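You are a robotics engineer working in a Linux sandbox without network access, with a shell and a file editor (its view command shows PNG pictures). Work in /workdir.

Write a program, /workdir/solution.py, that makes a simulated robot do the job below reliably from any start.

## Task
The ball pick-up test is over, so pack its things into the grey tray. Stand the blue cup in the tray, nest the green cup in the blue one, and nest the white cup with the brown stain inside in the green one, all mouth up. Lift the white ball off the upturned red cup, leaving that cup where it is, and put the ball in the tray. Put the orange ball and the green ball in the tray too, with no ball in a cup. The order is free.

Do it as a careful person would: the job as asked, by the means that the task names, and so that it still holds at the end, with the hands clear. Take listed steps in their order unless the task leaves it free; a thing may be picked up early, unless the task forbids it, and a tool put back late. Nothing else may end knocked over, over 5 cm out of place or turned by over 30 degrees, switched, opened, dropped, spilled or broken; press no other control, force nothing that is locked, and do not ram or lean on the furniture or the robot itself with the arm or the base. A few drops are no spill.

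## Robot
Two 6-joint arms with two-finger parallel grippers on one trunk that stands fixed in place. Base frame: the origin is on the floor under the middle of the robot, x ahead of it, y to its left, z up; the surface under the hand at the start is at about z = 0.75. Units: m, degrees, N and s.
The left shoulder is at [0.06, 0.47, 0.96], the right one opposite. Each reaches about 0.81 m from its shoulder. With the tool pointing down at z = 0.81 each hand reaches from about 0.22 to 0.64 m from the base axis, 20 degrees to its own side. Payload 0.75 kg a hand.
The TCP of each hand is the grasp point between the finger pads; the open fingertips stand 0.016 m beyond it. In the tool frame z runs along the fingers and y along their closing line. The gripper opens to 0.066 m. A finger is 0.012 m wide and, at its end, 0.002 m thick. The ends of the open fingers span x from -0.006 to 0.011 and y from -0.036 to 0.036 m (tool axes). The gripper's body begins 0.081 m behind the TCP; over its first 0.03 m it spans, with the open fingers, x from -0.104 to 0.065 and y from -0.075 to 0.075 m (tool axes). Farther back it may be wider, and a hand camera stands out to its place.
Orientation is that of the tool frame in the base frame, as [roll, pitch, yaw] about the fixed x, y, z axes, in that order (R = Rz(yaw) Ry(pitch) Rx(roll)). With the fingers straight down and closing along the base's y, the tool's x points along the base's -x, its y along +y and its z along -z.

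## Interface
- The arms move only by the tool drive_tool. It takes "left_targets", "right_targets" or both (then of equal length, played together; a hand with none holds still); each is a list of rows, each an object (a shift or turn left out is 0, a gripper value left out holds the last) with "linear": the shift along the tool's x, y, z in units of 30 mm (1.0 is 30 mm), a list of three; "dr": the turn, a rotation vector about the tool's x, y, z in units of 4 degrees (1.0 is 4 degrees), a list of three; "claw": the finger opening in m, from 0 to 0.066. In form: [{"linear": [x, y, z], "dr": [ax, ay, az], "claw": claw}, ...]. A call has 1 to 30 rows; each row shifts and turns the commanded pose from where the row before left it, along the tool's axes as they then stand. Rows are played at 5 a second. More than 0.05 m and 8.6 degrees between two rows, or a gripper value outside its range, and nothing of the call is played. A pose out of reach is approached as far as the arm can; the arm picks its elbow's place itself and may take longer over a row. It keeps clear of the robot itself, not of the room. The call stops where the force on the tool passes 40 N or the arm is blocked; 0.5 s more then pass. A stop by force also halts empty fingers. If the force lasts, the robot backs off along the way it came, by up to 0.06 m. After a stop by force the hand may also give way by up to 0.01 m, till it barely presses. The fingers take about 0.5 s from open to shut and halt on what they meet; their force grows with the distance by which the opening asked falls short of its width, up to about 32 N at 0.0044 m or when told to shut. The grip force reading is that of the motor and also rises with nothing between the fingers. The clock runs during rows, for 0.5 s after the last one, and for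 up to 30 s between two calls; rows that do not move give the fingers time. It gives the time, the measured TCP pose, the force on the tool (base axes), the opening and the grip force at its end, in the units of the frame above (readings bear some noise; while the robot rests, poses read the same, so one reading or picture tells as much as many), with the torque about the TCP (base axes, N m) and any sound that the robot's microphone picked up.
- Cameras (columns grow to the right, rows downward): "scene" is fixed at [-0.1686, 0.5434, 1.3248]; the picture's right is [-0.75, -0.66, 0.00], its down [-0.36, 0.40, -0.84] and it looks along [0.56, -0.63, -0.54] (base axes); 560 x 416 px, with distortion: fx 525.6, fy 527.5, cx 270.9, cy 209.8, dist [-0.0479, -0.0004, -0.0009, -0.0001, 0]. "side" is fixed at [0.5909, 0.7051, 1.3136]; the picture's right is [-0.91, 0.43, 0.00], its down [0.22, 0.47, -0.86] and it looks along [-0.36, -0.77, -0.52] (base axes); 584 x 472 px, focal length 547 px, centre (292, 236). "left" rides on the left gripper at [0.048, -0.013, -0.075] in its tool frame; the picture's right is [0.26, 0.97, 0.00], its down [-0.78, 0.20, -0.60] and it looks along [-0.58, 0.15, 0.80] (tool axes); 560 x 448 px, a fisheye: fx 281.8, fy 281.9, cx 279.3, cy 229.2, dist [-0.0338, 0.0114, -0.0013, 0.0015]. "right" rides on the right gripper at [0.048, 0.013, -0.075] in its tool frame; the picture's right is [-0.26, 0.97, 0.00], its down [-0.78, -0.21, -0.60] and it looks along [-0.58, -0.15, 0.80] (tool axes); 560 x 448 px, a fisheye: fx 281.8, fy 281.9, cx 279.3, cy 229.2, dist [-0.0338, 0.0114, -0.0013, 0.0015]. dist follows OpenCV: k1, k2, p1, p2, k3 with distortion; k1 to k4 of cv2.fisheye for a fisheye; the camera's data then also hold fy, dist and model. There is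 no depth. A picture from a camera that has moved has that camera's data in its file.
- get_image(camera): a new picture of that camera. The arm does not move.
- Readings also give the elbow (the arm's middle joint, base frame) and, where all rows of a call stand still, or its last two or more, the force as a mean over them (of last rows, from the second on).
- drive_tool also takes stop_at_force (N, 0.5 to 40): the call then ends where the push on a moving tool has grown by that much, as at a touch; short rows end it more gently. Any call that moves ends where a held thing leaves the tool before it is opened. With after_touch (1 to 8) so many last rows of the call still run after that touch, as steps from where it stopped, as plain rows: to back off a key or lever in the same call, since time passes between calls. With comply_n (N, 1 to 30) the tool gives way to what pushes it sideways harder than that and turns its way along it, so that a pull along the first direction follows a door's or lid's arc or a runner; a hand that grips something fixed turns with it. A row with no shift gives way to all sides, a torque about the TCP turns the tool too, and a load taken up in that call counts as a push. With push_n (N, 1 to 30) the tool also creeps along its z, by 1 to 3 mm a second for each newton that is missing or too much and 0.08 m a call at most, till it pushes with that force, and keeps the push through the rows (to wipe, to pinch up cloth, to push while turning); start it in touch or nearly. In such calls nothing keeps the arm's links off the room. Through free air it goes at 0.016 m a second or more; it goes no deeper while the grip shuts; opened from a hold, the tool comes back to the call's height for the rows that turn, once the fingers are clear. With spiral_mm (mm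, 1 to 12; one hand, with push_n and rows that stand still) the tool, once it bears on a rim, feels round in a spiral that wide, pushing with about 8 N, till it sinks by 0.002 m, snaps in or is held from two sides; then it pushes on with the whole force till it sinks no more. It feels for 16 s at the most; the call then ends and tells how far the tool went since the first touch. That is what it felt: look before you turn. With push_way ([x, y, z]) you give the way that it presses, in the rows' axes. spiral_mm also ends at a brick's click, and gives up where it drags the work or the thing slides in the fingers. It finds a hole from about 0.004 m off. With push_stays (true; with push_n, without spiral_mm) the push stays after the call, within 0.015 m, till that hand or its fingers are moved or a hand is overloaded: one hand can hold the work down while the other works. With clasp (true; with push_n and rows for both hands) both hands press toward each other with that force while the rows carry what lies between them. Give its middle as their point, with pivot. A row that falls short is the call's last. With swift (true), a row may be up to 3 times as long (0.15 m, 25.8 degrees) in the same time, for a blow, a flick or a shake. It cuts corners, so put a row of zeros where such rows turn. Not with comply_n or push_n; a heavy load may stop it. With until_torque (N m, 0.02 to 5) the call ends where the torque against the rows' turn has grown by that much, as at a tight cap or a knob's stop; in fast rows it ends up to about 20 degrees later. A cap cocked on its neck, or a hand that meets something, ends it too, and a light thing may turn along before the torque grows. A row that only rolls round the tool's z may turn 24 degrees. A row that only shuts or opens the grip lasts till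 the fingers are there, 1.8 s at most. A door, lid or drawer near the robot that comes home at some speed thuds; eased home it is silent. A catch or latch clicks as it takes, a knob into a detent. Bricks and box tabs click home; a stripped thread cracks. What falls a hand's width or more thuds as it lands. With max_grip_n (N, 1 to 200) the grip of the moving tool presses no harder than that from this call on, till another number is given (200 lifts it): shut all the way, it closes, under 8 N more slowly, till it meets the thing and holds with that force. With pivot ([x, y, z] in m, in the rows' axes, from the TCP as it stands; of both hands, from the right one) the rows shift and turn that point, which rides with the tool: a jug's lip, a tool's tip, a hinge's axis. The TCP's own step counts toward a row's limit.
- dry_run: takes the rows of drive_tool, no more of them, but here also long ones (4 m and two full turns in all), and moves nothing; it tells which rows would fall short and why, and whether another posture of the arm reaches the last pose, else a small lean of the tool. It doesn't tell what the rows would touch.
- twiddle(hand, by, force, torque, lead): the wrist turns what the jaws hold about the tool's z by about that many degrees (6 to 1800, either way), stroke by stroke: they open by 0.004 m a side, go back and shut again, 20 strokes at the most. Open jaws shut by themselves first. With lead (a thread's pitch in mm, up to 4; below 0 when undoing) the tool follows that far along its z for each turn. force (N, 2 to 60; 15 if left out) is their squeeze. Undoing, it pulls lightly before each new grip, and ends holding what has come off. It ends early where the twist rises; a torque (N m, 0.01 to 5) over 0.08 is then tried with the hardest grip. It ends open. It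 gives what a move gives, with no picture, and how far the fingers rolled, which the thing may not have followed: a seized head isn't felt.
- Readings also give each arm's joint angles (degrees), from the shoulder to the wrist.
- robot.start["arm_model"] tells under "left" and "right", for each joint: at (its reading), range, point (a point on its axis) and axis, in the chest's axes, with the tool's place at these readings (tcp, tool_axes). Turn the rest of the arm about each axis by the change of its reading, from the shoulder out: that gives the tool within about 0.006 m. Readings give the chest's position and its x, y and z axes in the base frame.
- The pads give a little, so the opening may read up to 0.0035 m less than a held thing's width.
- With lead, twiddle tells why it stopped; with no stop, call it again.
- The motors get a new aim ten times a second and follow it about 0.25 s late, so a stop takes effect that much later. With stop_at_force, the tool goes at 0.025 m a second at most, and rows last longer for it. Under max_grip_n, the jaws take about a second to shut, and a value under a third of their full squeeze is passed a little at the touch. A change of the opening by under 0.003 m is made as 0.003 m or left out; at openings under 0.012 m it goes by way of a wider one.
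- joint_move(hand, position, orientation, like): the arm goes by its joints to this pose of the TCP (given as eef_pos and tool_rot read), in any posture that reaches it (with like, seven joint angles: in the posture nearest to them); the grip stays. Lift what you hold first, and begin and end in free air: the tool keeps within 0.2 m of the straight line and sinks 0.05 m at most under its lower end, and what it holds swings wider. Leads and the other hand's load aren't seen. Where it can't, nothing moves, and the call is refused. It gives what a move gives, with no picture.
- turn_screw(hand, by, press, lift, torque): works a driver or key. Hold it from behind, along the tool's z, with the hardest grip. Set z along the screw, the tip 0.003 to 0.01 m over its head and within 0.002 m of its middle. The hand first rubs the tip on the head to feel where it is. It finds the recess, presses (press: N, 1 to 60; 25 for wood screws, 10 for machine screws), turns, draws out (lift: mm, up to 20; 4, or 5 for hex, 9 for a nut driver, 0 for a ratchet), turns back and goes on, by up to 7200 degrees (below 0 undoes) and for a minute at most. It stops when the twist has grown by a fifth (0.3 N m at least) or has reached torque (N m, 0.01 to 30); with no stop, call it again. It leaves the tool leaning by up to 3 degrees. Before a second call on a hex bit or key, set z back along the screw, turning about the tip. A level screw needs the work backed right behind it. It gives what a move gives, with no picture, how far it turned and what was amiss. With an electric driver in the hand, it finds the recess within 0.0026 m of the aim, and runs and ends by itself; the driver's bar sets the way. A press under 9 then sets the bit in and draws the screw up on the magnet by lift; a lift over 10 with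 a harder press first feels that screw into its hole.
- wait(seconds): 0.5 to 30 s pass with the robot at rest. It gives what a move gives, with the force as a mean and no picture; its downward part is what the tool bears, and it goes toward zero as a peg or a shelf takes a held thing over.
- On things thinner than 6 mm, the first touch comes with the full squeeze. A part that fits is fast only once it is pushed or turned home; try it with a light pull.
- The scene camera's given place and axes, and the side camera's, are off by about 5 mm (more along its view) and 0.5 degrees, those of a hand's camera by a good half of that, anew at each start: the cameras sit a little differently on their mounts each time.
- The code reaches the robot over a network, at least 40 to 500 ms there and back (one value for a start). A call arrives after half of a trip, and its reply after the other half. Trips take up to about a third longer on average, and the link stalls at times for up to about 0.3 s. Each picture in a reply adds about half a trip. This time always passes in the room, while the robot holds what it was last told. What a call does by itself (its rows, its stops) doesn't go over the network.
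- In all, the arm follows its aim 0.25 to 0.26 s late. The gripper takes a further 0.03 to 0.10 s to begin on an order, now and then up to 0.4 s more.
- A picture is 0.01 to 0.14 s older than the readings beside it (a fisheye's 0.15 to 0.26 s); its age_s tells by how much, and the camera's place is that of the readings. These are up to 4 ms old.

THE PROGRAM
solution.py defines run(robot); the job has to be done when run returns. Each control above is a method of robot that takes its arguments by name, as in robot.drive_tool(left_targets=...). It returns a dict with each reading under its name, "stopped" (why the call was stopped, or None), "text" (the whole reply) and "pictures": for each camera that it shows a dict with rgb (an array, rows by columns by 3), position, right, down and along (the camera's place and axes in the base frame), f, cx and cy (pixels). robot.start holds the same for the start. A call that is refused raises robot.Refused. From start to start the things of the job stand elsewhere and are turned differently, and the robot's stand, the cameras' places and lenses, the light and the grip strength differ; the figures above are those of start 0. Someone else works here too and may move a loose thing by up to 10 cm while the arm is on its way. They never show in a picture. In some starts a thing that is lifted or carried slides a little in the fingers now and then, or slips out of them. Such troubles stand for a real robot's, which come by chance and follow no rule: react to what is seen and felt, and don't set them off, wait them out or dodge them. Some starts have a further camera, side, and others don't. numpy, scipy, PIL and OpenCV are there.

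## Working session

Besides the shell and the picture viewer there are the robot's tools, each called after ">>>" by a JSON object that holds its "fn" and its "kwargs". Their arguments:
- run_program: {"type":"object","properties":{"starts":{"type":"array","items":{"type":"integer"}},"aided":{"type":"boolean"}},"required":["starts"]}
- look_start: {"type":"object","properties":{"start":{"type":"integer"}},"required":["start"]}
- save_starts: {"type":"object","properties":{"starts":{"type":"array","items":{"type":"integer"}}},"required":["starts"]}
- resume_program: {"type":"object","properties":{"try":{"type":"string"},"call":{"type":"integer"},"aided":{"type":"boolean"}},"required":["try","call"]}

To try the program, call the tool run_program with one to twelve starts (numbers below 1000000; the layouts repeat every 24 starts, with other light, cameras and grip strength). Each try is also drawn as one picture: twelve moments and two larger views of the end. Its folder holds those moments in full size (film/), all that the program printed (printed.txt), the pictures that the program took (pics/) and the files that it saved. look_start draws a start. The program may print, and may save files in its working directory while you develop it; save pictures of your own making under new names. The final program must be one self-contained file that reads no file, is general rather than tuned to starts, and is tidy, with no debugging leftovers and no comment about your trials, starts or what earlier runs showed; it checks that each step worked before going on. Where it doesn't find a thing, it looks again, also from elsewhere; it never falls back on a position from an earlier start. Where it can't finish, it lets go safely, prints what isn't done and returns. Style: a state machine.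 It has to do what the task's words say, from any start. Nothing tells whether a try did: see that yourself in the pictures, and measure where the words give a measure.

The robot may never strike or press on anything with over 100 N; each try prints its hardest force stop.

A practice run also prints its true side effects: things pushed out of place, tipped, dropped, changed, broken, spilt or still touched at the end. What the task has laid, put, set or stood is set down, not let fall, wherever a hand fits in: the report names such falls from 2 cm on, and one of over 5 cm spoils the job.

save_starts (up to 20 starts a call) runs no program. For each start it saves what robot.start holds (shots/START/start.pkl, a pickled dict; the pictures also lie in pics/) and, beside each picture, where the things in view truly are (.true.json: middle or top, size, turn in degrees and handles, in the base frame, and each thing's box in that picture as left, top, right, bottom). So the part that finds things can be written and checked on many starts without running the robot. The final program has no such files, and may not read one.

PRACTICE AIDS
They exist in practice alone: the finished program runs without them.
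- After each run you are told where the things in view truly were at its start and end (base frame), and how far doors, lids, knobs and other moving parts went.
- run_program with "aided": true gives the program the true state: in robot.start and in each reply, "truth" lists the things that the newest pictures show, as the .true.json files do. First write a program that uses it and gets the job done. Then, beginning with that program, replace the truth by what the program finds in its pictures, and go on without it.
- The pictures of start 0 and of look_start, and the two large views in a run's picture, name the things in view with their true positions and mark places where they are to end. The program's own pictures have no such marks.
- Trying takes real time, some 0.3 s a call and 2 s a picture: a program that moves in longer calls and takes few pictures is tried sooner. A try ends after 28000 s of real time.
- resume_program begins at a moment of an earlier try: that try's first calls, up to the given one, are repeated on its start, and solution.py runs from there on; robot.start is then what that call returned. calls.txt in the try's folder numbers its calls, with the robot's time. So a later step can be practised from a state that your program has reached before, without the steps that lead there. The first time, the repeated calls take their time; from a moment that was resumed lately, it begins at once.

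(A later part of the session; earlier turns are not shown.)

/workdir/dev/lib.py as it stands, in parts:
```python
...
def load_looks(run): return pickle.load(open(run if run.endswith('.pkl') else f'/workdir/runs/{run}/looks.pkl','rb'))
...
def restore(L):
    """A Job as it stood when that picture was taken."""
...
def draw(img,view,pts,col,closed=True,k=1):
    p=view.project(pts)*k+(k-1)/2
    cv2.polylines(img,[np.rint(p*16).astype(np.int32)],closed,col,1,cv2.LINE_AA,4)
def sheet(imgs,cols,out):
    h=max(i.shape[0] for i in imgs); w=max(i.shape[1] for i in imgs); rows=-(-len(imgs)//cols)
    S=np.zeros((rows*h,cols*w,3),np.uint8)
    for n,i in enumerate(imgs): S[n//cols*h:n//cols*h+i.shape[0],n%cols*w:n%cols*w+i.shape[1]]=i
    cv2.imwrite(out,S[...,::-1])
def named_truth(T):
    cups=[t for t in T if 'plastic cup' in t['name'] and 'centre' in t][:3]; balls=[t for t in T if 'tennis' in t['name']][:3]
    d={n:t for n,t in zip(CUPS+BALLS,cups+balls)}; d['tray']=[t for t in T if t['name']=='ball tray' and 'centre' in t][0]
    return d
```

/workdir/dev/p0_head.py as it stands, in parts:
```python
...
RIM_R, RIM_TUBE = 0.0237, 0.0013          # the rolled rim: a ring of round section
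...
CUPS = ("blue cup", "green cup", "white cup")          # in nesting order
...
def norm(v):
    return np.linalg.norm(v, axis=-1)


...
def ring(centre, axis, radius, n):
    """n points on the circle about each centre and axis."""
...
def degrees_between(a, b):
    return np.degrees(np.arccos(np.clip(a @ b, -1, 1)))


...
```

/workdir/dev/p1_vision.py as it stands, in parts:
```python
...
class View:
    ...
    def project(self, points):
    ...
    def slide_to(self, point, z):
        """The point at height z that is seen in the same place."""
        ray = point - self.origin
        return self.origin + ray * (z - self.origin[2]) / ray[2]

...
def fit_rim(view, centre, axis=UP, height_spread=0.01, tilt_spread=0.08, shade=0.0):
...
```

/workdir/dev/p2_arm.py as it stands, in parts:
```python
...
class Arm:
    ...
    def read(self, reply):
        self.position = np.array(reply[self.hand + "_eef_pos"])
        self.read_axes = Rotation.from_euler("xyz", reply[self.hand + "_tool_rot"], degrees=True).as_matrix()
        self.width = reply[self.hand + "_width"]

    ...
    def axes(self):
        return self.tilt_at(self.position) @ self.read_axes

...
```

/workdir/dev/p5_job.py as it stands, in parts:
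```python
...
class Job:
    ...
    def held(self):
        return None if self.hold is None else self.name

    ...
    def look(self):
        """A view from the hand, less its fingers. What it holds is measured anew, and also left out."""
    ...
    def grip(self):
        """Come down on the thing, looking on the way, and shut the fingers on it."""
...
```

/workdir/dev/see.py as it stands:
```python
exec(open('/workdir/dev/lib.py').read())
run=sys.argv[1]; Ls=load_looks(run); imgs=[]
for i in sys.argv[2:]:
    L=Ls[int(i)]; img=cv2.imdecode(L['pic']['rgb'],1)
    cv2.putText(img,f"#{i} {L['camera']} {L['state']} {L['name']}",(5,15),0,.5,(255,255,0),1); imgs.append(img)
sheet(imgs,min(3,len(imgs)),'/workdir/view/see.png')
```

>>> {"fn": "run_program", "kwargs": {"starts": [3063,3071,3027,3021,3090,3017], "aided": true}}

```text
start 3063: the program ran to its end; ended at 355 s after 150 calls; force stops 0; side effects: none; picture: runs/019_start3063/film.png
truly, at the start (base frame, m): small plastic cup middle [0.412, 0.09, 0.772], turned 18.0 degrees; ball tray top [0.414, -0.122, 0.754], turned -80.0 degrees; small plastic cup middle [0.351, 0.26, 0.772], turned -29.0 degrees; stained plastic cup middle [0.238, 0.046, 0.772], turned 1.0 degrees; table tennis ball middle [0.587, -0.03, 0.816], turned -90.0 degrees; table tennis ball middle [0.64, -0.309, 0.77], turned -107.0 degrees; table tennis ball middle [0.294, -0.31, 0.77], turned -126.0 degrees; ball tray middle [0.414, -0.122, 0.764], turned -80.0 degrees; barrel power plug middle [0.52, 0.197, 0.761], turned -124.0 degrees; taped wire joint middle [0.541, 0.146, 0.755], turned -104.0 degrees; barrel power jack middle [0.546, 0.179, 0.76], turned -124.0 degrees; red spare wire middle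 [0.58, 0.184, 0.759]; orange extension wire middle [0.584, 0.183, 0.76]; brown extension wire middle [0.585, 0.181, 0.76]; yellow link wire middle [0.581, 0.056, 0.755]; white return wire middle [0.589, 0.077, 0.754]
truly, at the end (base frame, m): small plastic cup middle [0.383, -0.076, 0.776], turned 36.0 degrees; ball tray top [0.414, -0.122, 0.754], turned -80.0 degrees; small plastic cup middle [0.383, -0.076, 0.783], turned -38.0 degrees; stained plastic cup middle [0.383, -0.076, 0.79], turned 41.0 degrees; table tennis ball middle [0.432, -0.092, 0.774], turned -125.0 degrees; table tennis ball middle [0.433, -0.171, 0.774], turned -32.0 degrees; table tennis ball middle [0.399, -0.135, 0.774], turned 122.0 degrees; ball tray middle [0.414, -0.122, 0.764], turned -80.0 degrees; bench scale tare button middle [0.474, -0.615, 0.769], slid to -0.0 (shut 0.0, open 0.002); bench power switch middle [0.525, 0.6, 0.781], turned to 10.0 degrees (shut -10.0, open 10.0); motor power adapter middle [0.597, 0.594, 0.799], turned -90.0 degrees; bench scale middle [0.56, -0.56, 0.759], turned -90.0 degrees; motor power cord middle [0.513, 0.392, 0.758]; cleaning cloth middle [0.3, -0.768, 0.753], its own corners [[0.192, -0.677, 0.756], [0.207, -0.875, 0.754], [0.406, -0.859, 0.753], [0.391, -0.66, 0.753]], 100% lying open; battery tester slider middle [0.508, -0.791, 0.779], slid to -0.0 (shut 0.0, open 0.012); battery tester middle [0.53, -0.76, 0.767], turned -90.0 degrees
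truly, parts that move: bench scale tare button slides from 0 (shut) to 2 (open) mm: -0 at the start, -0 to -0 on the way, -0 at the end; battery tester slider slides from 0 (shut) to 12 (open) mm: -0 at the start, -0 to -0 on the way, -0 at the end; bench power switch turns from -10 (shut) to 10 (open) degrees: 10 at the start, 10 to 10 on the way, 10 at the end; motor shaft turns from 0 (shut) to 360 (open) degrees: -0 at the start, -0 to -0 on the way, -0 at the end; tool box clasp turns from 0 (shut) to 80 (open) degrees: 0 at the start, 0 to 0 on the way, 0 at the end; tool box handle turns from 0 (shut) to 90 (open) degrees: -0 at the start, -0 to -0 on the way, -0 at the end; tool box lid turns from 0 (shut) to 100 (open) degrees: -0 at the start, -0 to -0 on the way, -0 at the end; third left parts cabinet drawer slides from 0 (shut) to 125 (open) mm: 0 at the start, 0 to 0 on the way, 0 at the end
Everything is packed.
t 355.2 real 320 cpu 47 pics 40 {'blue cup': 1, 'green cup': 1, 'white cup': 1, 'white ball': 1, 'orange ball': 1, 'green ball': 1}

start 3071: the program ran to its end; ended at 331 s after 166 calls; force stops 0; side effects: none; picture: runs/019_start3071/film.png
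truly, at the start (base frame, m): small plastic cup middle [0.31, -0.038, 0.772], turned 1.0 degrees; ball tray top [0.34, -0.234, 0.754], turned -172.0 degrees; small plastic cup middle [0.29, 0.208, 0.772], turned 133.0 degrees; stained plastic cup middle [0.202, -0.019, 0.772], turned -119.0 degrees; table tennis ball middle [0.587, -0.13, 0.816], turned -90.0 degrees; table tennis ball middle [0.634, -0.31, 0.77], turned 148.0 degrees; table tennis ball middle [0.35, -0.343, 0.77], turned 4.0 degrees; ball tray middle [0.34, -0.234, 0.764], turned -172.0 degrees; barrel power plug middle [0.52, 0.097, 0.761], turned -124.0 degrees; barrel power jack middle [0.546, 0.079, 0.76], turned -124.0 degrees; taped wire joint middle [0.541, 0.046, 0.755], turned -104.0 degrees; spare wire connector middle [0.543, 0.061, 0.753], turned -148.0 degrees; red spare wire middle [0.58, 0.084, 0.759]; orange extension wire middle [0.584, 0.083, 0.76]; brown extension wire middle [0.585, 0.081, 0.76]; white return wire middle [0.589, -0.023, 0.754]
truly, at the end (base frame, m): small plastic cup middle [0.286, -0.224, 0.776], turned 47.0 degrees; ball tray top [0.341, -0.234, 0.754], turned -172.0 degrees; small plastic cup middle [0.286, -0.224, 0.783], turned 95.0 degrees; stained plastic cup middle [0.286, -0.224, 0.789], turned -69.0 degrees; table tennis ball middle [0.368, -0.213, 0.774], turned -23.0 degrees; table tennis ball middle [0.331, -0.253, 0.774], turned -130.0 degrees; table tennis ball middle [0.394, -0.254, 0.774], turned -138.0 degrees; ball tray middle [0.341, -0.234, 0.764], turned -172.0 degrees; bench power switch middle [0.525, 0.5, 0.781], turned to 10.0 degrees (shut -10.0, open 10.0); motor power adapter middle [0.597, 0.494, 0.799], turned -90.0 degrees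; bench scale tare button middle [0.474, -0.715, 0.769], slid to -0.0 (shut 0.0, open 0.002); practice circuit board middle [0.54, 0.66, 0.758], turned -84.0 degrees; bench scale middle [0.56, -0.66, 0.759], turned -90.0 degrees; computer power adapter middle [0.693, 0.494, 0.799], turned -90.0 degrees; soldering iron middle [0.684, 0.745, 0.789], turned -90.0 degrees; motor power cord middle [0.513, 0.292, 0.758]
truly, parts that move: bench power switch turns from -10 (shut) to 10 (open) degrees: 10 at the start, 10 to 10 on the way, 10 at the end; bench scale tare button slides from 0 (shut) to 2 (open) mm: -0 at the start, -0 to -0 on the way, -0 at the end; tool box clasp turns from 0 (shut) to 80 (open) degrees: 0 at the start, 0 to 0 on the way, 0 at the end; tool box handle turns from 0 (shut) to 90 (open) degrees: -0 at the start, -0 to -0 on the way, -0 at the end; tool box lid turns from 0 (shut) to 100 (open) degrees: -0 at the start, -0 to -0 on the way, -0 at the end
Everything is packed.
t 330.6 real 326 cpu 47 pics 45 {'blue cup': 1, 'green cup': 2, 'white cup': 1, 'white ball': 1, 'orange ball': 1, 'green ball': 1}

start 3027: the program ran to its end; ended at 415 s after 203 calls; force stops 0; side effects: none; picture: runs/019_start3027/film.png
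truly, at the start (base frame, m): small plastic cup middle [0.342, 0.136, 0.772], turned -42.0 degrees; ball tray top [0.374, -0.086, 0.754], turned 82.0 degrees; small plastic cup middle [0.429, 0.207, 0.772], turned -51.0 degrees; stained plastic cup middle [0.203, 0.258, 0.772], turned -99.0 degrees; table tennis ball middle [0.587, 0.07, 0.816], turned -90.0 degrees; table tennis ball middle [0.521, -0.197, 0.77], turned 112.0 degrees; table tennis ball middle [0.414, -0.226, 0.77], turned -35.0 degrees; ball tray middle [0.374, -0.086, 0.764], turned 82.0 degrees; bench scale tare button middle [0.474, -0.515, 0.769], slid to -0.0 (shut 0.0, open 0.002); barrel power plug middle [0.52, 0.297, 0.761], turned -124.0 degrees; bench scale middle [0.56, -0.46, 0.759], turned -90.0 degrees; barrel power jack middle [0.546, 0.279, 0.76], turned -124.0 degrees; taped wire joint middle [0.541, 0.246, 0.755], turned -104.0 degrees; red spare wire middle [0.58, 0.284, 0.759]; orange extension wire middle [0.584, 0.283, 0.76]; brown extension wire middle [0.585, 0.281, 0.76]
truly, at the end (base frame, m): small plastic cup middle [0.397, -0.035, 0.776], turned -46.0 degrees; ball tray top [0.374, -0.086, 0.754], turned 82.0 degrees; small plastic cup middle [0.397, -0.035, 0.783], turned -76.0 degrees; stained plastic cup middle [0.397, -0.035, 0.789], turned -174.0 degrees; table tennis ball middle [0.349, -0.067, 0.774], turned -65.0 degrees; table tennis ball middle [0.366, -0.135, 0.774], turned 144.0 degrees; table tennis ball middle [0.38, -0.092, 0.774], turned -6.0 degrees; ball tray middle [0.374, -0.086, 0.764], turned 82.0 degrees; bench scale tare button middle [0.474, -0.515, 0.769], slid to -0.0 (shut 0.0, open 0.002); battery tester slider middle [0.508, -0.691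, 0.779], slid to -0.0 (shut 0.0, open 0.012); motor power cord middle [0.513, 0.492, 0.758]; cleaning cloth middle [0.3, -0.668, 0.753], its own corners [[0.192, -0.577, 0.756], [0.207, -0.775, 0.754], [0.406, -0.759, 0.753], [0.391, -0.56, 0.753]], 100% lying open; battery tester middle [0.53, -0.66, 0.767], turned -90.0 degrees; bench scale middle [0.56, -0.46, 0.759], turned -90.0 degrees; battery middle [0.655, -0.621, 0.757], turned 84.0 degrees; battery middle [0.655, -0.666, 0.757], turned 89.0 degrees
truly, parts that move: bench scale tare button slides from 0 (shut) to 2 (open) mm: -0 at the start, -0 to -0 on the way, -0 at the end; battery tester slider slides from 0 (shut) to 12 (open) mm: -0 at the start, -0 to -0 on the way, -0 at the end; motor shaft turns from 0 (shut) to 360 (open) degrees: -0 at the start, -0 to -0 on the way, -0 at the end; tool box clasp turns from 0 (shut) to 80 (open) degrees: 0 at the start, 0 to 0 on the way, 0 at the end; tool box handle turns from 0 (shut) to 90 (open) degrees: -0 at the start, -0 to -0 on the way, -0 at the end; tool box lid turns from 0 (shut) to 100 (open) degrees: -0 at the start, -0 to -0 on the way, -0 at the end; bench power switch turns from -10 (shut) to 10 (open) degrees: 10 at the start, 10 to 10 on the way, 10 at the end
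Everything is packed.
t 414.4 real 402 cpu 49 pics 49 {'blue cup': 1, 'green cup': 2, 'white cup': 2, 'white ball': 1, 'orange ball': 1, 'green ball': 1}

start 3021: the program ran to its end; ended at 261 s after 142 calls; force stops 0; side effects: none; picture: runs/019_start3021/film.png
truly, at the start (base frame, m): small plastic cup middle [0.376, 0.234, 0.772], turned -11.0 degrees; ball tray top [0.396, 0.073, 0.754], turned -81.0 degrees; small plastic cup middle [0.32, 0.367, 0.772], turned 140.0 degrees; stained plastic cup middle [0.283, 0.096, 0.772], turned 83.0 degrees; table tennis ball middle [0.537, 0.07, 0.816], turned -90.0 degrees; table tennis ball middle [0.361, -0.115, 0.77], turned 85.0 degrees; table tennis ball middle [0.288, -0.209, 0.77], turned 175.0 degrees; ball tray middle [0.396, 0.073, 0.764], turned -81.0 degrees; small plastic cup middle [0.537, 0.07, 0.774], turned -90.0 degrees; barrel power plug middle [0.47, 0.297, 0.761], turned -124.0 degrees; barrel power jack middle [0.496, 0.279, 0.76], turned -124.0 degrees; yellow link wire middle [0.531, 0.156, 0.755]; taped wire joint middle [0.491, 0.246, 0.755], turned -104.0 degrees; red spare wire middle [0.53, 0.284, 0.759]; orange extension wire middle [0.534, 0.283, 0.76]; brown extension wire middle [0.535, 0.281, 0.76]
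truly, at the end (base frame, m): small plastic cup middle [0.41, 0.128, 0.776], turned -19.0 degrees; ball tray top [0.396, 0.073, 0.754], turned -81.0 degrees; small plastic cup middle [0.41, 0.128, 0.783], turned 117.0 degrees; stained plastic cup middle [0.41, 0.128, 0.79], turned 101.0 degrees; table tennis ball middle [0.42, 0.046, 0.774], turned -57.0 degrees; table tennis ball middle [0.375, 0.09, 0.774], turned -172.0 degrees; table tennis ball middle [0.372, 0.032, 0.774], turned 105.0 degrees; ball tray middle [0.396, 0.073, 0.764], turned -81.0 degrees; bench scale tare button middle [0.424, -0.515, 0.769], slid to -0.0 (shut 0.0, open 0.002); battery tester slider middle [0.458, -0.691, 0.779], slid to -0.0 (shut 0.0, open 0.012); motor power cord middle [0.463, 0.492, 0.758]; battery tester middle [0.48, -0.66, 0.767], turned -90.0 degrees; bench scale middle [0.51, -0.46, 0.759], turned -90.0 degrees; cleaning cloth middle [0.25, -0.668, 0.753], its own corners [[0.142, -0.577, 0.756], [0.157, -0.775, 0.754], [0.356, -0.759, 0.753], [0.341, -0.56, 0.753]], 100% lying open; battery middle [0.605, -0.622, 0.757], turned 84.0 degrees; battery middle [0.605, -0.667, 0.757], turned 89.0 degrees
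truly, parts that move: bench scale tare button slides from 0 (shut) to 2 (open) mm: -0 at the start, -0 to -0 on the way, -0 at the end; battery tester slider slides from 0 (shut) to 12 (open) mm: -0 at the start, -0 to -0 on the way, -0 at the end; motor shaft turns from 0 (shut) to 360 (open) degrees: -0 at the start, -0 to -0 on the way, -0 at the end; tool box clasp turns from 0 (shut) to 80 (open) degrees: 0 at the start, 0 to 0 on the way, 0 at the end
Everything is packed.
t 261.5 real 258 cpu 39 pics 38 {'blue cup': 1, 'green cup': 1, 'white cup': 1, 'white ball': 1, 'orange ball': 1, 'green ball': 1}

start 3090: the program ran to its end; ended at 369 s after 173 calls; force stops 0; side effects: none; picture: runs/019_start3090/film.png
truly, at the start (base frame, m): small plastic cup middle [0.449, 0.007, 0.772], turned 55.0 degrees; ball tray top [0.477, -0.157, 0.754], turned -106.0 degrees; small plastic cup middle [0.385, 0.283, 0.772], turned 31.0 degrees; stained plastic cup middle [0.238, -0.039, 0.772], turned -176.0 degrees; table tennis ball middle [0.637, -0.08, 0.816], turned -90.0 degrees; table tennis ball middle [0.609, -0.269, 0.77], turned 80.0 degrees; table tennis ball middle [0.402, -0.471, 0.77], turned -98.0 degrees; ball tray middle [0.477, -0.157, 0.764], turned -106.0 degrees; barrel power plug middle [0.57, 0.147, 0.761], turned -124.0 degrees; taped wire joint middle [0.591, 0.096, 0.755], turned -104.0 degrees; barrel power jack middle [0.596, 0.129, 0.76], turned -124.0 degrees; red spare wire middle [0.63, 0.134, 0.759]; orange extension wire middle [0.634, 0.133, 0.76]; brown extension wire middle [0.635, 0.131, 0.76]; yellow link wire middle [0.631, 0.006, 0.755]; white return wire middle [0.639, 0.027, 0.754]
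truly, at the end (base frame, m): small plastic cup middle [0.484, -0.208, 0.776], turned 46.0 degrees; ball tray top [0.477, -0.157, 0.754], turned -105.0 degrees; small plastic cup middle [0.484, -0.208, 0.783], turned -39.0 degrees; stained plastic cup middle [0.484, -0.208, 0.789], turned -157.0 degrees; table tennis ball middle [0.449, -0.165, 0.774], turned -143.0 degrees; table tennis ball middle [0.48, -0.109, 0.774], turned 162.0 degrees; table tennis ball middle [0.508, -0.137, 0.774], turned -148.0 degrees; ball tray middle [0.477, -0.157, 0.764], turned -105.0 degrees; bench scale tare button middle [0.524, -0.665, 0.769], slid to -0.0 (shut 0.0, open 0.002); bench power switch middle [0.575, 0.55, 0.781], turned to 10.0 degrees (shut -10.0, open 10.0); motor power adapter middle [0.647, 0.544, 0.799], turned -90.0 degrees; bench scale middle [0.61, -0.61, 0.759], turned -90.0 degrees; practice circuit board middle [0.59, 0.71, 0.758], turned -84.0 degrees; cleaning cloth middle [0.35, -0.818, 0.753], its own corners [[0.242, -0.727, 0.756], [0.257, -0.925, 0.754], [0.456, -0.909, 0.753], [0.441, -0.71, 0.753]], 100% lying open; motor power cord middle [0.563, 0.342, 0.758]; battery tester slider middle [0.558, -0.841, 0.779], slid to -0.0 (shut 0.0, open 0.012)
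truly, parts that move: bench power switch turns from -10 (shut) to 10 (open) degrees: 10 at the start, 10 to 10 on the way, 10 at the end; battery tester slider slides from 0 (shut) to 12 (open) mm: -0 at the start, -0 to -0 on the way, -0 at the end; motor shaft turns from 0 (shut) to 360 (open) degrees: -0 at the start, -0 to -0 on the way, -0 at the end; tool box clasp turns from 0 (shut) to 80 (open) degrees: 0 at the start, 0 to 0 on the way, 0 at the end; tool box handle turns from 0 (shut) to 90 (open) degrees: -0 at the start, -0 to -0 on the way, -0 at the end; tool box lid turns from 0 (shut) to 100 (open) degrees: -0 at the start, -0 to -0 on the way, -0 at the end; bench scale tare button slides from 0 (shut) to 2 (open) mm: -0 at the start, -0 to -0 on the way, -0 at the end
Everything is packed.
t 368.4 real 353 cpu 51 pics 47 {'blue cup': 1, 'green cup': 2, 'white cup': 1, 'white ball': 1, 'orange ball': 1, 'green ball': 1}

start 3017: the program ran to its end; ended at 317 s after 168 calls; force stops 0; side effects: none; picture: runs/019_start3017/film.png
truly, at the start (base frame, m): small plastic cup middle [0.349, 0.289, 0.772], turned -4.0 degrees; ball tray top [0.45, 0.11, 0.754], turned 65.0 degrees; small plastic cup middle [0.393, 0.374, 0.772], turned 157.0 degrees; stained plastic cup middle [0.236, 0.221, 0.772], turned 77.0 degrees; table tennis ball middle [0.637, 0.12, 0.816], turned -90.0 degrees; table tennis ball middle [0.64, -0.205, 0.77], turned -30.0 degrees; table tennis ball middle [0.419, -0.22, 0.77], turned 130.0 degrees; ball tray middle [0.45, 0.11, 0.764], turned 65.0 degrees; small plastic cup middle [0.637, 0.12, 0.774], turned -90.0 degrees; barrel power plug middle [0.57, 0.347, 0.761], turned -124.0 degrees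; barrel power jack middle [0.596, 0.329, 0.76], turned -124.0 degrees; taped wire joint middle [0.591, 0.296, 0.755], turned -104.0 degrees; brown extension wire middle [0.635, 0.331, 0.76]; motor power cord middle [0.563, 0.542, 0.758]; yellow link wire middle [0.631, 0.206, 0.755]
truly, at the end (base frame, m): small plastic cup middle [0.452, 0.17, 0.776], turned -41.0 degrees; ball tray top [0.45, 0.11, 0.754], turned 65.0 degrees; small plastic cup middle [0.452, 0.17, 0.783], turned 121.0 degrees; stained plastic cup middle [0.453, 0.17, 0.79], turned 47.0 degrees; table tennis ball middle [0.467, 0.114, 0.774], turned -102.0 degrees; table tennis ball middle [0.435, 0.067, 0.774], turned -14.0 degrees; table tennis ball middle [0.415, 0.103, 0.774], turned 163.0 degrees; ball tray middle [0.45, 0.11, 0.764], turned 65.0 degrees; cleaning cloth middle [0.35, -0.618, 0.753], its own corners [[0.242, -0.527, 0.756], [0.257, -0.725, 0.754], [0.456, -0.709, 0.753], [0.441, -0.51, 0.753]], 100% lying open; bench scale tare button middle [0.524, -0.465, 0.769], slid to -0.0 (shut 0.0, open 0.002); battery tester slider middle [0.558, -0.641, 0.779], slid to -0.0 (shut 0.0, open 0.012); motor power cord middle [0.563, 0.542, 0.758]; battery tester middle [0.58, -0.61, 0.767], turned -90.0 degrees; bench power switch middle [0.575, 0.75, 0.781], turned to 10.0 degrees (shut -10.0, open 10.0); bench scale middle [0.61, -0.41, 0.759], turned -90.0 degrees; motor power adapter middle [0.647, 0.744, 0.799], turned -90.0 degrees
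truly, parts that move: bench scale tare button slides from 0 (shut) to 2 (open) mm: -0 at the start, -0 to -0 on the way, -0 at the end; battery tester slider slides from 0 (shut) to 12 (open) mm: -0 at the start, -0 to -0 on the way, -0 at the end; motor shaft turns from 0 (shut) to 360 (open) degrees: -0 at the start, -0 to -0 on the way, -0 at the end; bench power switch turns from -10 (shut) to 10 (open) degrees: 10 at the start, 10 to 10 on the way, 10 at the end; tool box clasp turns from 0 (shut) to 80 (open) degrees: 0 at the start, 0 to 0 on the way, 0 at the end; tool box handle turns from 0 (shut) to 90 (open) degrees: -0 at the start, -0 to -0 on the way, -0 at the end; tool box lid turns from 0 (shut) to 100 (open) degrees: -0 at the start, -0 to -0 on the way, -0 at the end; second left parts cabinet drawer slides from 0 (shut) to 125 (open) mm: 0 at the start, 0 to 0 on the way, 0 at the end
Everything is packed.
t 316.6 real 309 cpu 53 pics 46 {'blue cup': 1, 'green cup': 1, 'white cup': 1, 'white ball': 1, 'orange ball': 1, 'green ball': 2}
```

```bash
cd /workdir && export OMP_NUM_THREADS=1 && python3 dev/audit.py '019*'; python3 dev/t_looks.py '019*'
```

```text
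019_start3017 Fmax 34  Bc/l:agcsk Gc/l:agcsk Wc/l:agcsk Wb/l:agcscsk Ob/r:agcsk Gb/r*:agcsk Gb/l:agcskif
019_start3021 Fmax 32  Bc/l:agcsk Gc/l:agcsk Wc/l:agcsk Wb/l:agcsk Ob/l:agcsk Gb/r:agcskif
019_start3027 Fmax 33  Bc/l:agcsk Gc/l:agcsk Gc/r:agcsk Wc/l*:agcsk Wc/r:agcsk Wb/l:agcsk Ob/r:agcsk Gb/r:agcskif
      #11 check green cup tilt 0
019_start3063 Fmax 32  Bc/l:agcsk Gc/l:agcsk Wc/r:agcsk Wb/r:agcsk Ob/r:agcsk Gb/r:agcskif
019_start3071 Fmax 22  Bc/r:agcsk Gc/l*:agcsk Gc/r:agcsk Wc/r:agcsk Wb/r:agcsk Ob/r:agcsk Gb/r:agcskif
019_start3090 Fmax 29  Bc/r:agcsk Gc/l*:agcsk Gc/r:agcsk Wc/r:agcsk Wb/r:agcsk Ob/r:agcsk Gb/r:agcskif
019_start3017 31 check white cup MISS vis1.00 
019_start3017 35 carry tray FALSE vis0.38 [ 6. 33. -1.] s0.89/0.31
019_start3017 37 check tray FALSE vis0.81 [ 2. 30. 11.] s0.89/0.70
019_start3090 6 approach white ball FALSE vis0.00 [17. 44. -1.] s0.98/0.73
tray        ok 106 miss 0 false 2  |xy| p50 6 p95 15  |z| p50 3 p95 6  support p5 0.85
blue cup    ok 20 miss 0 false 0  |xy| p50 4 p95 10  |z| p50 1 p95 4  support p5 1.00
green cup   ok 26 miss 0 false 0  |xy| p50 5 p95 11  |z| p50 2 p95 4  support p5 1.00
white cup   ok 61 miss 1 false 0  |xy| p50 5 p95 12  |z| p50 2 p95 4  support p5 0.96
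white ball  ok 82 miss 0 false 1  |xy| p50 8 p95 21  |z| p50 2 p95 8  support p5 0.97
orange ball ok 53 miss 0 false 0  |xy| p50 7 p95 17  |z| p50 2 p95 5  support p5 0.97
green ball  ok 42 miss 0 false 0  |xy| p50 6 p95 11  |z| p50 2 p95 6  support p5 0.92
cpu 1.06
```

```bash
cd /workdir && export OMP_NUM_THREADS=1 && sed -n '/APPROACH green cup left/,/APPROACH green cup right/p' runs/019_start3027/log.txt | cut -c1-160; echo; sed -n '/picture #30 /,/picture #38 /p' runs/019_start3017/log.txt | grep -v " move " | cut -c1-160; python3 dev/see.py 019_start3027 7 8 9 10
```

```text
  45.1 c23  APPROACH green cup left  (0.413 0.213 0.797 y-36 l15) 
  48.9 c24    move left (0.371 0.244 0.900 y-36 l15) err [-1.1 1.6 0.6] ways +-+- w65.5 F16
  50.4 c25    move left (0.371 0.244 0.879 y-36 l15) err [0.9 0.3 1.1] ways -++- w65.5 F8
  50.4 c26    picture #6 left
  50.4 c26      seen green cup [429.1 203.7 794.0] s1.00/1.00 tilt1.0 off[0.1 -3.3 0.8]
  50.4 c26      seen white ball [581.4 63.4 817.2] s1.00/1.00 off[-5.6 -6.6 1.2]
  50.4 c26  GRIP green cup left  (0.431 0.202 0.798 y-36 l15) 
  54.2 c27    move left (0.431 0.202 0.853 y-36 l15) err [-0.2 -1.9 -1.4] ways -++- w65.5 F8
  55.9 c28    move left (0.431 0.202 0.828 y-36 l15) err [-0.2 0.4 1.1] ways +++- w65.5 F8
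  55.9 c29    picture #7 left
  55.9 c29      near green cup [429.9 206.1 793.9] s0.94/0.94 tilt0.4 off[0.9 -0.9 0.7] moved[0.7 2.4 -0.1] tool[11.5 2.1 33.1]
  58.1 c30    move left (0.432 0.205 0.798 y-36 l15) err [-0.5 0.8 -0.6] ways +++- w65.5 F7
  58.1 c31    picture #8 left
  58.1 c31      near green cup [430.5 206.1 793.6] s0.85/0.85 tilt0.4 off[1.5 -0.9 0.4] moved[0.6 0.1 -0.3] tool[1.7 0.1 3.1]
  61.7 c32    shut w45.4 5.1
  63.9 c33    move left (0.432 0.205 0.827 y-36 l15) err [-0.8 -1.1 1.6] ways ---+ w45.2 F11
  63.9 c33  CARRY green cup left  (0.432 0.205 0.797 y-36 l15) 
  69.3 c34    move left (0.399 -0.041 0.869 y-56 l15) err [2.2 -1.0 -2.7] ways -+-+ w44.8 F31
  69.3 c35    picture #9 left
  69.3 c35      near green cup [407.1 -45.8 853.9] s0.74/0.74 tilt7.2 off[4.1 -9.8 -12.3] moved[5.9 -4.6 -8.7] tool[-3.0 2.3 13.3]
  69.3 c35      seen tray [372.1 -87.4 747.7] s0.92/0.42 tilt0.8 off[-1.9 -1.4 -2.3]
  69.3 c35      seen blue cup [400.3 -39.1 798.1] s0.96/0.68 tilt2.0 off[0.3 -2.1 0.9]
  69.3 c35      seen orange ball [517.7 -205.8 767.4] s1.00/1.00 off[-3.3 -8.8 -2.6]
  69.3 c35      seen white ball [587.9 61.1 816.9] s1.00/1.00 off[0.9 -8.9 0.9]
  74.7 c36    move left (0.276 0.023 0.878 y-64 l8) err [-0.7 0.2 0.8] ways --+- w44.5 F21
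  74.7 c36  SET_DOWN green cup left relay (0.276 0.023 0.806 y-64 l8) 
  76.8 c37    move left (0.276 0.023 0.842 y-64 l8) err [2.5 0.5 -0.3] ways +++- w44.5 F8
  78.1 c38    move left (0.276 0.023 0.842 y-64 l8) err [-1.2 -0.2 -1.6] ways -++- w44.5 F7
  78.1 c39    picture #10 left
  78.1 c39      near green cup [281.3 22.7 836.5] s0.65/0.65 tilt6.3 off[4.3 -9.3 -6.7] moved[2.4 2.8 8.4] tool[-2.6 5.7 4.8]
  79.8 c40    move left (0.273 0.020 0.834 y-64 l8) err [0.2 0.7 2.2] ways -++- w44.5 F7
  82.1 c41    move left (0.273 0.020 0.800 y-64 l8) err [-0.5 0.4 -0.7] ways -++- w44.5 F8
  84.3 c42  CHECK green cup left relay (0.273 0.020 0.798 y-64 l8) 
  86.4 c43    move left (0.273 0.020 0.858 y-64 l8) err [-1.5 0.1 -0.6] ways ---+ w65.5 F10
  89.1 c45    move left (0.273 0.020 0.883 y-64 l8) err [2.6 -1.2 0.1] ways +--+ w65.5 F10
  90.8 c46    move left (0.258 0.065 0.889 y-64 l5) err [-1.7 -2.5 1.8] ways +-+- w65.5 F19
  90.8 c47    picture #11 left
  90.8 c47      seen tray [372.3 -98.0 744.4] s0.98/0.79 tilt1.5 off[-1.7 -12.0 -5.6]
  90.8 c47      seen green cup [275.4 30.5 792.8] s1.00/1.00 tilt0.9 off[-2.6 -4.5 -0.4]
  90.8 c47      seen blue cup [397.0 -45.8 796.2] s1.00/1.00 tilt1.2 n1 off[-3.0 -8.8 -1.0]
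  90.8 c47  CHOOSE green cup left relay (0.273 0.020 0.798 y-64 l8) ['blue cup']
  96.8 c48    move left (0.390 0.570 1.030 y17 l0) err [-1.6 0.8 -6.6] ways ++-+ w65.5 F17
  96.8 c48  APPROACH green cup right  (0.277 0.033 0.796 y52 l0) 

 195.3 c110   picture #30 right
 195.3 c110     near orange ball [428.9 80.6 807.3] s0.88/0.50 off[-4.1 11.6 2.3] moved[0.3 -0.7 -0.1] tool[1.4 -1.7 2.8]
 198.7 c112 CHECK orange ball right  (0.428 0.080 0.777 y71 l30) 
 205.3 c117   picture #31 right
 205.3 c117     seen tray [452.8 124.7 756.5] s0.89/0.74 tilt3.4 off[2.8 14.7 6.5]
 205.3 c117     seen orange ball [435.2 81.6 778.4] s1.00/1.00 off[1.2 12.6 4.4]
 205.3 c117     seen white ball [467.1 126.2 783.0] s1.00/0.87 off[0.1 12.2 9.0]
 205.3 c117 CHOOSE orange ball right  (0.428 0.080 0.777 y71 l30) ['blue cup', 'green cup', 'white cup']
 205.3 c117 APPROACH green ball right relay (0.420 -0.211 0.775 y36 l0) 
 214.9 c121   picture #32 right
 214.9 c121     seen green ball [422.6 -209.9 771.0] s1.00/1.00 off[3.6 10.1 1.0]
 214.9 c121 GRIP green ball right relay (0.424 -0.207 0.774 y66 l0) 
 222.8 c124   picture #33 right
 222.8 c124     near green ball [420.7 -211.4 768.0] s1.00/1.00 off[1.7 8.6 -2.0] moved[-1.9 -1.5 -3.0] tool[5.2 1.8 36.0]
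 224.6 c126   picture #34 right
 224.6 c126     near green ball [418.2 -211.9 768.4] s1.00/1.00 off[-0.8 8.1 -1.6] moved[-2.5 -0.5 0.4] tool[3.4 1.1 2.7]
 228.2 c127   shut w35.0 3.8
 230.2 c128 CARRY green ball right relay (0.419 -0.209 0.771 y66 l0) 
 236.2 c130   picture #35 right
 236.2 c130     near green ball [282.2 -20.8 835.5] s0.86/0.50 off[-4.8 13.2 -2.5] moved[1.5 0.2 0.6] tool[2.6 -1.2 2.1]
 236.2 c130     seen tray [456.2 143.3 749.4] s0.89/0.31 tilt1.6 off[6.2 33.3 -0.6]
 236.2 c130 SET_DOWN green ball right relay (0.280 -0.017 0.772 y64 l0) 
 240.1 c132   picture #36 right
 240.1 c132     near green ball [279.3 -21.4 805.6] s0.84/0.52 off[-4.7 12.6 -2.4] moved[0.2 -0.2 -0.3] tool[2.6 -1.5 2.4]
 243.3 c134 CHECK green ball right relay (0.280 -0.017 0.772 y64 l0) 
 249.7 c139   picture #37 right
 249.7 c139     seen green ball [284.0 -14.8 771.9] s1.00/1.00 off[-2.0 17.2 1.9]
 249.7 c139 CHOOSE green ball right relay (0.280 -0.017 0.772 y64 l0) ['blue cup', 'green cup', 'white cup']
 258.5 c141 APPROACH green ball left  (0.285 -0.017 0.775 y-65 l0) 
 265.7 c144   picture #38 left
```

View /workdir/view/see.png

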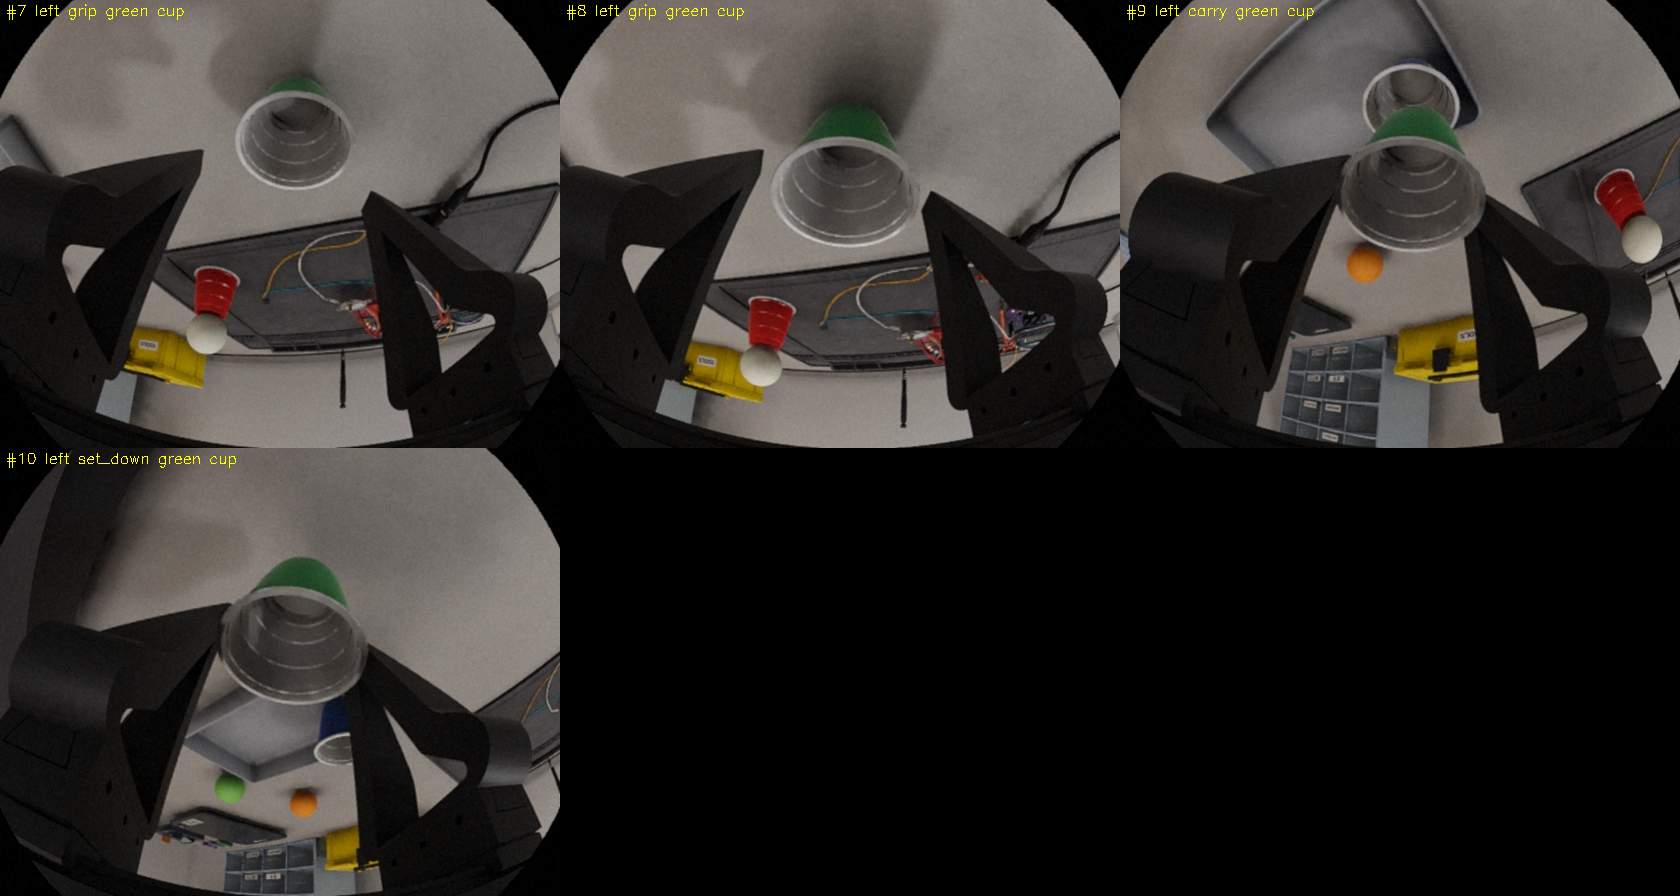

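```bash
cd /workdir && export OMP_NUM_THREADS=1 && cat dev/t_held.py; cat dev/held.py
```

```text
"""Close-up rim fits (held cup, last look before the grip, rim under the held cup) against the truth."""
exec(open('/workdir/dev/lib.py').read())
import multiprocessing as mp, os
def one(run):
    out=[]
    for i,L in enumerate(load_looks(run)):
        if L['camera'] not in ('left','right') or not L['truth'] or L['name'] not in CUPS or L['state'] not in ('grip','carry','set_down'): continue
        j,pic=restore(L); T=named_truth(L['truth']); arm=j.arm; t=T[j.name]; p=np.array(t['centre'])+(0,0,.0212)
        whole=arm.look()
        if j.hold is None: f=j.fit_near(whole,j.goal[:3]+tool_axes(j.goal)@GRIP_POINT); kind='grip'
        else: f=j.fit_near(whole,arm.position+arm.axes@j.hold.centre,arm.axes@j.hold.axis,shade=.7); kind='held'
        out.append((kind,run,i,0 if f is None else f.support,np.nan if f is None else degrees_between(f.axis,UP)-t['tilt'],np.nan if f is None else (f.centre-p)[2]*1000,0))
        if L['state']=='set_down' and j.bench.stack and flat_distance(j.goal,j.bench.at[j.bench.stack[-1]])<.03:
            v=j.look(); top=j.bench.stack[-1]; r=j.fit_near(v,j.bench.at[top]); q=np.array(T[top]['centre'])+(0,0,.0212)
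            e=np.full(3,np.nan) if r is None or f is None else ((r.centre-q)-(f.centre-p))*1000
            out.append(('under',run,i,0 if r is None else r.support,norm(e[:2]),e[2],np.degrees(j.goal[4]),0 if r is None else r.cover))
    return out
if __name__=='__main__':
    runs=[os.path.basename(d) for a in sys.argv[1:] for d in sorted(glob.glob('/workdir/runs/'+a)) if os.path.exists(d+'/looks.pkl')]
    with mp.Pool(2) as p: R=sum(p.map(one,runs,1),[])
    for k in ('grip','held'):
        A=np.array([r[3:6] for r in R if r[0]==k]); print(k,len(A),'support p0/5/50',np.percentile(A[:,0],[0,5,50]),'tilt err p50/95/100',np.nanpercentile(abs(A[:,1]),[50,95,100]),'z p5/50/95',np.nanpercentile(A[:,2],[5,50,95]))
    print('under: lean support cover xy z'); U=sorted([r for r in R if r[0]=='under'],key=lambda r:r[6])
    print(' | '.join('%d %.2f/%.2f %.1f %.1f'%(r[6],r[3],r[7],r[4],r[5]) for r in U))
"""True place of the thing in the (read) tool frame, per picture, while it is held."""
exec(open('/workdir/dev/lib.py').read())
import os
for a in sys.argv[1:]:
  for d in sorted(glob.glob('/workdir/runs/'+a)):
    if not os.path.exists(d+'/looks.pkl'): continue
    out=[];last=None
    for i,L in enumerate(load_looks(os.path.basename(d))):
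        if not L['truth'] or L['camera'] not in('left','right') or L['hold'] is None: continue
        t=named_truth(L['truth'])[L['name']]; A=L['arms'][L['camera']=='right']
        if L['name']!=last: out.append('\n   %-11s'%L['name']); last=L['name']
        out.append(' #%d w%.1f dz%.1f%s'%(i,A['width']*1e3,(t['centre'][2]+(.0212 if L['name'] in CUPS else 0)-A['position'][2])*1e3,' t%.0f'%t['tilt'] if L['name'] in CUPS else ''))
    print(os.path.basename(d),''.join(out))
```

```bash
cd /workdir && export OMP_NUM_THREADS=1 && cat > dev/t_held2.py <<'E'
"""Held-cup fits in the tool frame against the fit made just before the grip."""
exec(open('/workdir/dev/lib.py').read())
import multiprocessing as mp, os
def cases(run):
    out=[]; first=None
    for i,L in enumerate(load_looks(run)):
        if L['hold'] is None or L['name'] not in CUPS: first=None; continue
        if L['camera'] not in ('left','right'): continue
        first=first or L['hold']
        t=named_truth(L['truth'])[L['name']] if L['truth'] else None
        L=dict(L); L['hold']=first; out.append((run,i,L,t))
    return out
if __name__=='__main__':
    runs=[os.path.basename(d) for a in sys.argv[1:] for d in sorted(glob.glob('/workdir/runs/'+a)) if os.path.exists(d+'/looks.pkl')]
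    C=sum(map(cases,runs),[]); pickle.dump(C,open('/tmp/held.pkl','wb')); print(len(C))
E
python3 dev/t_held2.py '00[7-9]*' '010*' '013*' '019*'
cat > dev/t_held3.py <<'E'
exec(open('/workdir/dev/lib.py').read())
import multiprocessing as mp
def one(c):
    run,i,L,t=c; j,pic=restore(L); arm=j.arm; h0=copy.deepcopy(j.hold); fits=[]
    orig=j.fit_near
    def spy(*a,**k): r=orig(*a,**k); fits.append(r); return r
    j.fit_near=spy; j.look(); f=fits[0] if fits else None
    ax=j.hold.axis if f is None else f.axis@arm.axes
    return run,i,(j.hold.centre-h0.centre)*1000,degrees_between(ax,h0.axis),degrees_between(j.hold.axis,h0.axis),0 if f is None else f.support,0 if f is None else f.clarity,None if t is None else t['tilt']
if __name__=='__main__':
    C=pickle.load(open('/tmp/held.pkl','rb'))
    with mp.Pool(2) as p: R=p.map(one,C,8)
    D=np.array([r[2] for r in R]); print('shift p5/50/95',np.percentile(D,[5,50,95],0).T.tolist()); print('support',np.percentile([r[5] for r in R],[0,5,25,50]),'axis',np.percentile([r[3] for r in R],[50,95,100]))
    for r in sorted(R,key=lambda r:-norm(r[2]))[:10]: print(r[0],r[1],r[2].round(1),'axis %.1f/%.1f s%.2f c%.2f'%r[3:7],'true tilt',r[7])
E
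python3 dev/t_held3.py
```

```text
267
shift p5/50/95 [[-3.834772024167132, -1.533948855703762, 2.9865211532334905], [-1.5823686391312428, 0.23618810352237887, 2.2781527181902135], [-3.4215202370952755, 0.23559089009383408, 4.155707765991102]]
support [0.68 0.78 0.83 0.88] axis [2.18 4.81 9.25]
019_start3027 9 [-4.6  2.3 10.2] axis 7.0/7.0 s0.74 c1.14 true tilt 3
013_start90124 4 [-3.1  1.6  7.2] axis 3.7/0.0 s0.90 c1.44 true tilt None
019_start3027 27 [-3.3 -0.8  6.6] axis 2.3/0.0 s0.90 c1.96 true tilt 0
013_start777003 10 [-3.1  1.8  6.3] axis 5.1/0.0 s0.75 c1.12 true tilt None
009_start1015 10 [-4.   1.7  5.2] axis 3.6/0.0 s0.68 c1.03 true tilt 1
010_start1024 4 [-3.8 -0.7  5.5] axis 5.6/0.0 s0.88 c1.58 true tilt None
007_start1 10 [-4.  -0.1  5.2] axis 1.4/0.0 s0.83 c1.56 true tilt 6
010_start1030 4 [ 2.8 -0.4 -5.9] axis 0.3/0.0 s0.94 c1.59 true tilt None
010_start1030 3 [ 2.4 -0.2 -5.8] axis 0.3/0.0 s0.96 c1.56 true tilt None
008_start8 32 [-4.4 -0.3  4.4] axis 3.2/0.0 s0.88 c1.81 true tilt 1
```

```bash
cd /workdir && export OMP_NUM_THREADS=1 && cat > dev/t_held4.py <<'E'
exec(open('/workdir/dev/lib.py').read())
C=pickle.load(open('/tmp/held.pkl','rb')); imgs=[]
for a in sys.argv[1:]:
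    run,i=a.split(':'); c=[c for c in C if c[0]==run and c[1]==int(i)][0]
    j,pic=restore(c[2]); arm=j.arm; v=arm.look(); c0=arm.position+arm.axes@j.hold.centre; a0=arm.axes@j.hold.axis
    print(a)
    for dz in (-.006,0,.006):
        f=fit_rim(v,v.slide_to(c0,c0[2]+dz),a0,shade=.7); print('   ',((f.centre-c0)@arm.axes*1000).round(1),'ax %.1f s%.2f c%.2f'%(degrees_between(f.axis,a0),f.support,f.clarity))
    j.look(); c1=arm.position+arm.axes@j.hold.centre; a1=arm.axes@j.hold.axis
    k=2; img=np.clip(cv2.resize(pic['rgb'],None,fx=k,fy=k,interpolation=cv2.INTER_CUBIC)*1.4,0,255).astype(np.uint8)
    draw(img,v,ring(c0,a0,RIM_R,72),(0,255,255),k=k); draw(img,v,ring(c1,a1,RIM_R,72),(255,0,0),k=k)
    p=(v.project(c0)*k).astype(int); imgs.append(img[p[1]-190:p[1]+190,p[0]-210:p[0]+210].copy())
sheet(imgs,min(4,len(imgs)),'/workdir/view/see.png')
E
python3 dev/t_held4.py 019_start3027:9 013_start90124:4 019_start3027:27 013_start777003:10 009_start1015:10 010_start1024:4 007_start1:10 010_start1030:4
```

```text
019_start3027:9
    [-4.6  2.3 10.2] ax 7.0 s0.74 c1.14
    [ 0.5  0.7 -1. ] ax 6.6 s0.62 c0.98
    [ 4.  -1.2 -8.1] ax 4.3 s0.65 c1.02
013_start90124:4
    [-3.1  1.6  7.2] ax 3.7 s0.90 c1.44
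    [-0.6  1.1  1.9] ax 1.5 s0.76 c1.41
    [ 2.7 -1.9 -3.1] ax 4.2 s0.64 c0.88
019_start3027:27
    [-3.3 -0.8  6.6] ax 2.3 s0.90 c1.96
    [-1.2 -0.5  1.7] ax 1.1 s0.85 c1.94
    [ 4.3  2.4 -5.9] ax 2.3 s0.51 c0.81
013_start777003:10
    [-3.1  1.8  6.3] ax 5.1 s0.75 c1.12
    [-1.2  0.9  1.9] ax 3.3 s0.69 c1.02
    [ 4.4 -0.3 -7. ] ax 1.9 s0.50 c0.76
009_start1015:10
    [-4.   1.7  5.2] ax 3.6 s0.68 c1.03
    [ 0.3  0.  -1.4] ax 3.3 s0.44 c0.71
    [ 2.6 -1.2 -4.1] ax 3.8 s0.51 c0.77
010_start1024:4
    [-3.8 -0.7  5.5] ax 5.6 s0.88 c1.58
    [-3.6 -0.8  5.3] ax 5.9 s0.86 c1.56
    [ 4.4 -0.1 -4.4] ax 8.6 s0.38 c0.41
007_start1:10
    [-4.  -0.1  5.2] ax 1.4 s0.83 c1.56
    [-0.3  1.4  2.5] ax 9.4 s0.53 c0.89
    [ 4.4 -1.4 -7.7] ax 2.3 s0.39 c0.46
010_start1030:4
    [-2.3  0.7  4. ] ax 3.9 s0.68 c0.74
    [ 3.1 -0.4 -5.1] ax 3.0 s0.85 c1.46
    [ 3.2 -0.5 -5.3] ax 3.0 s0.86 c1.53
```

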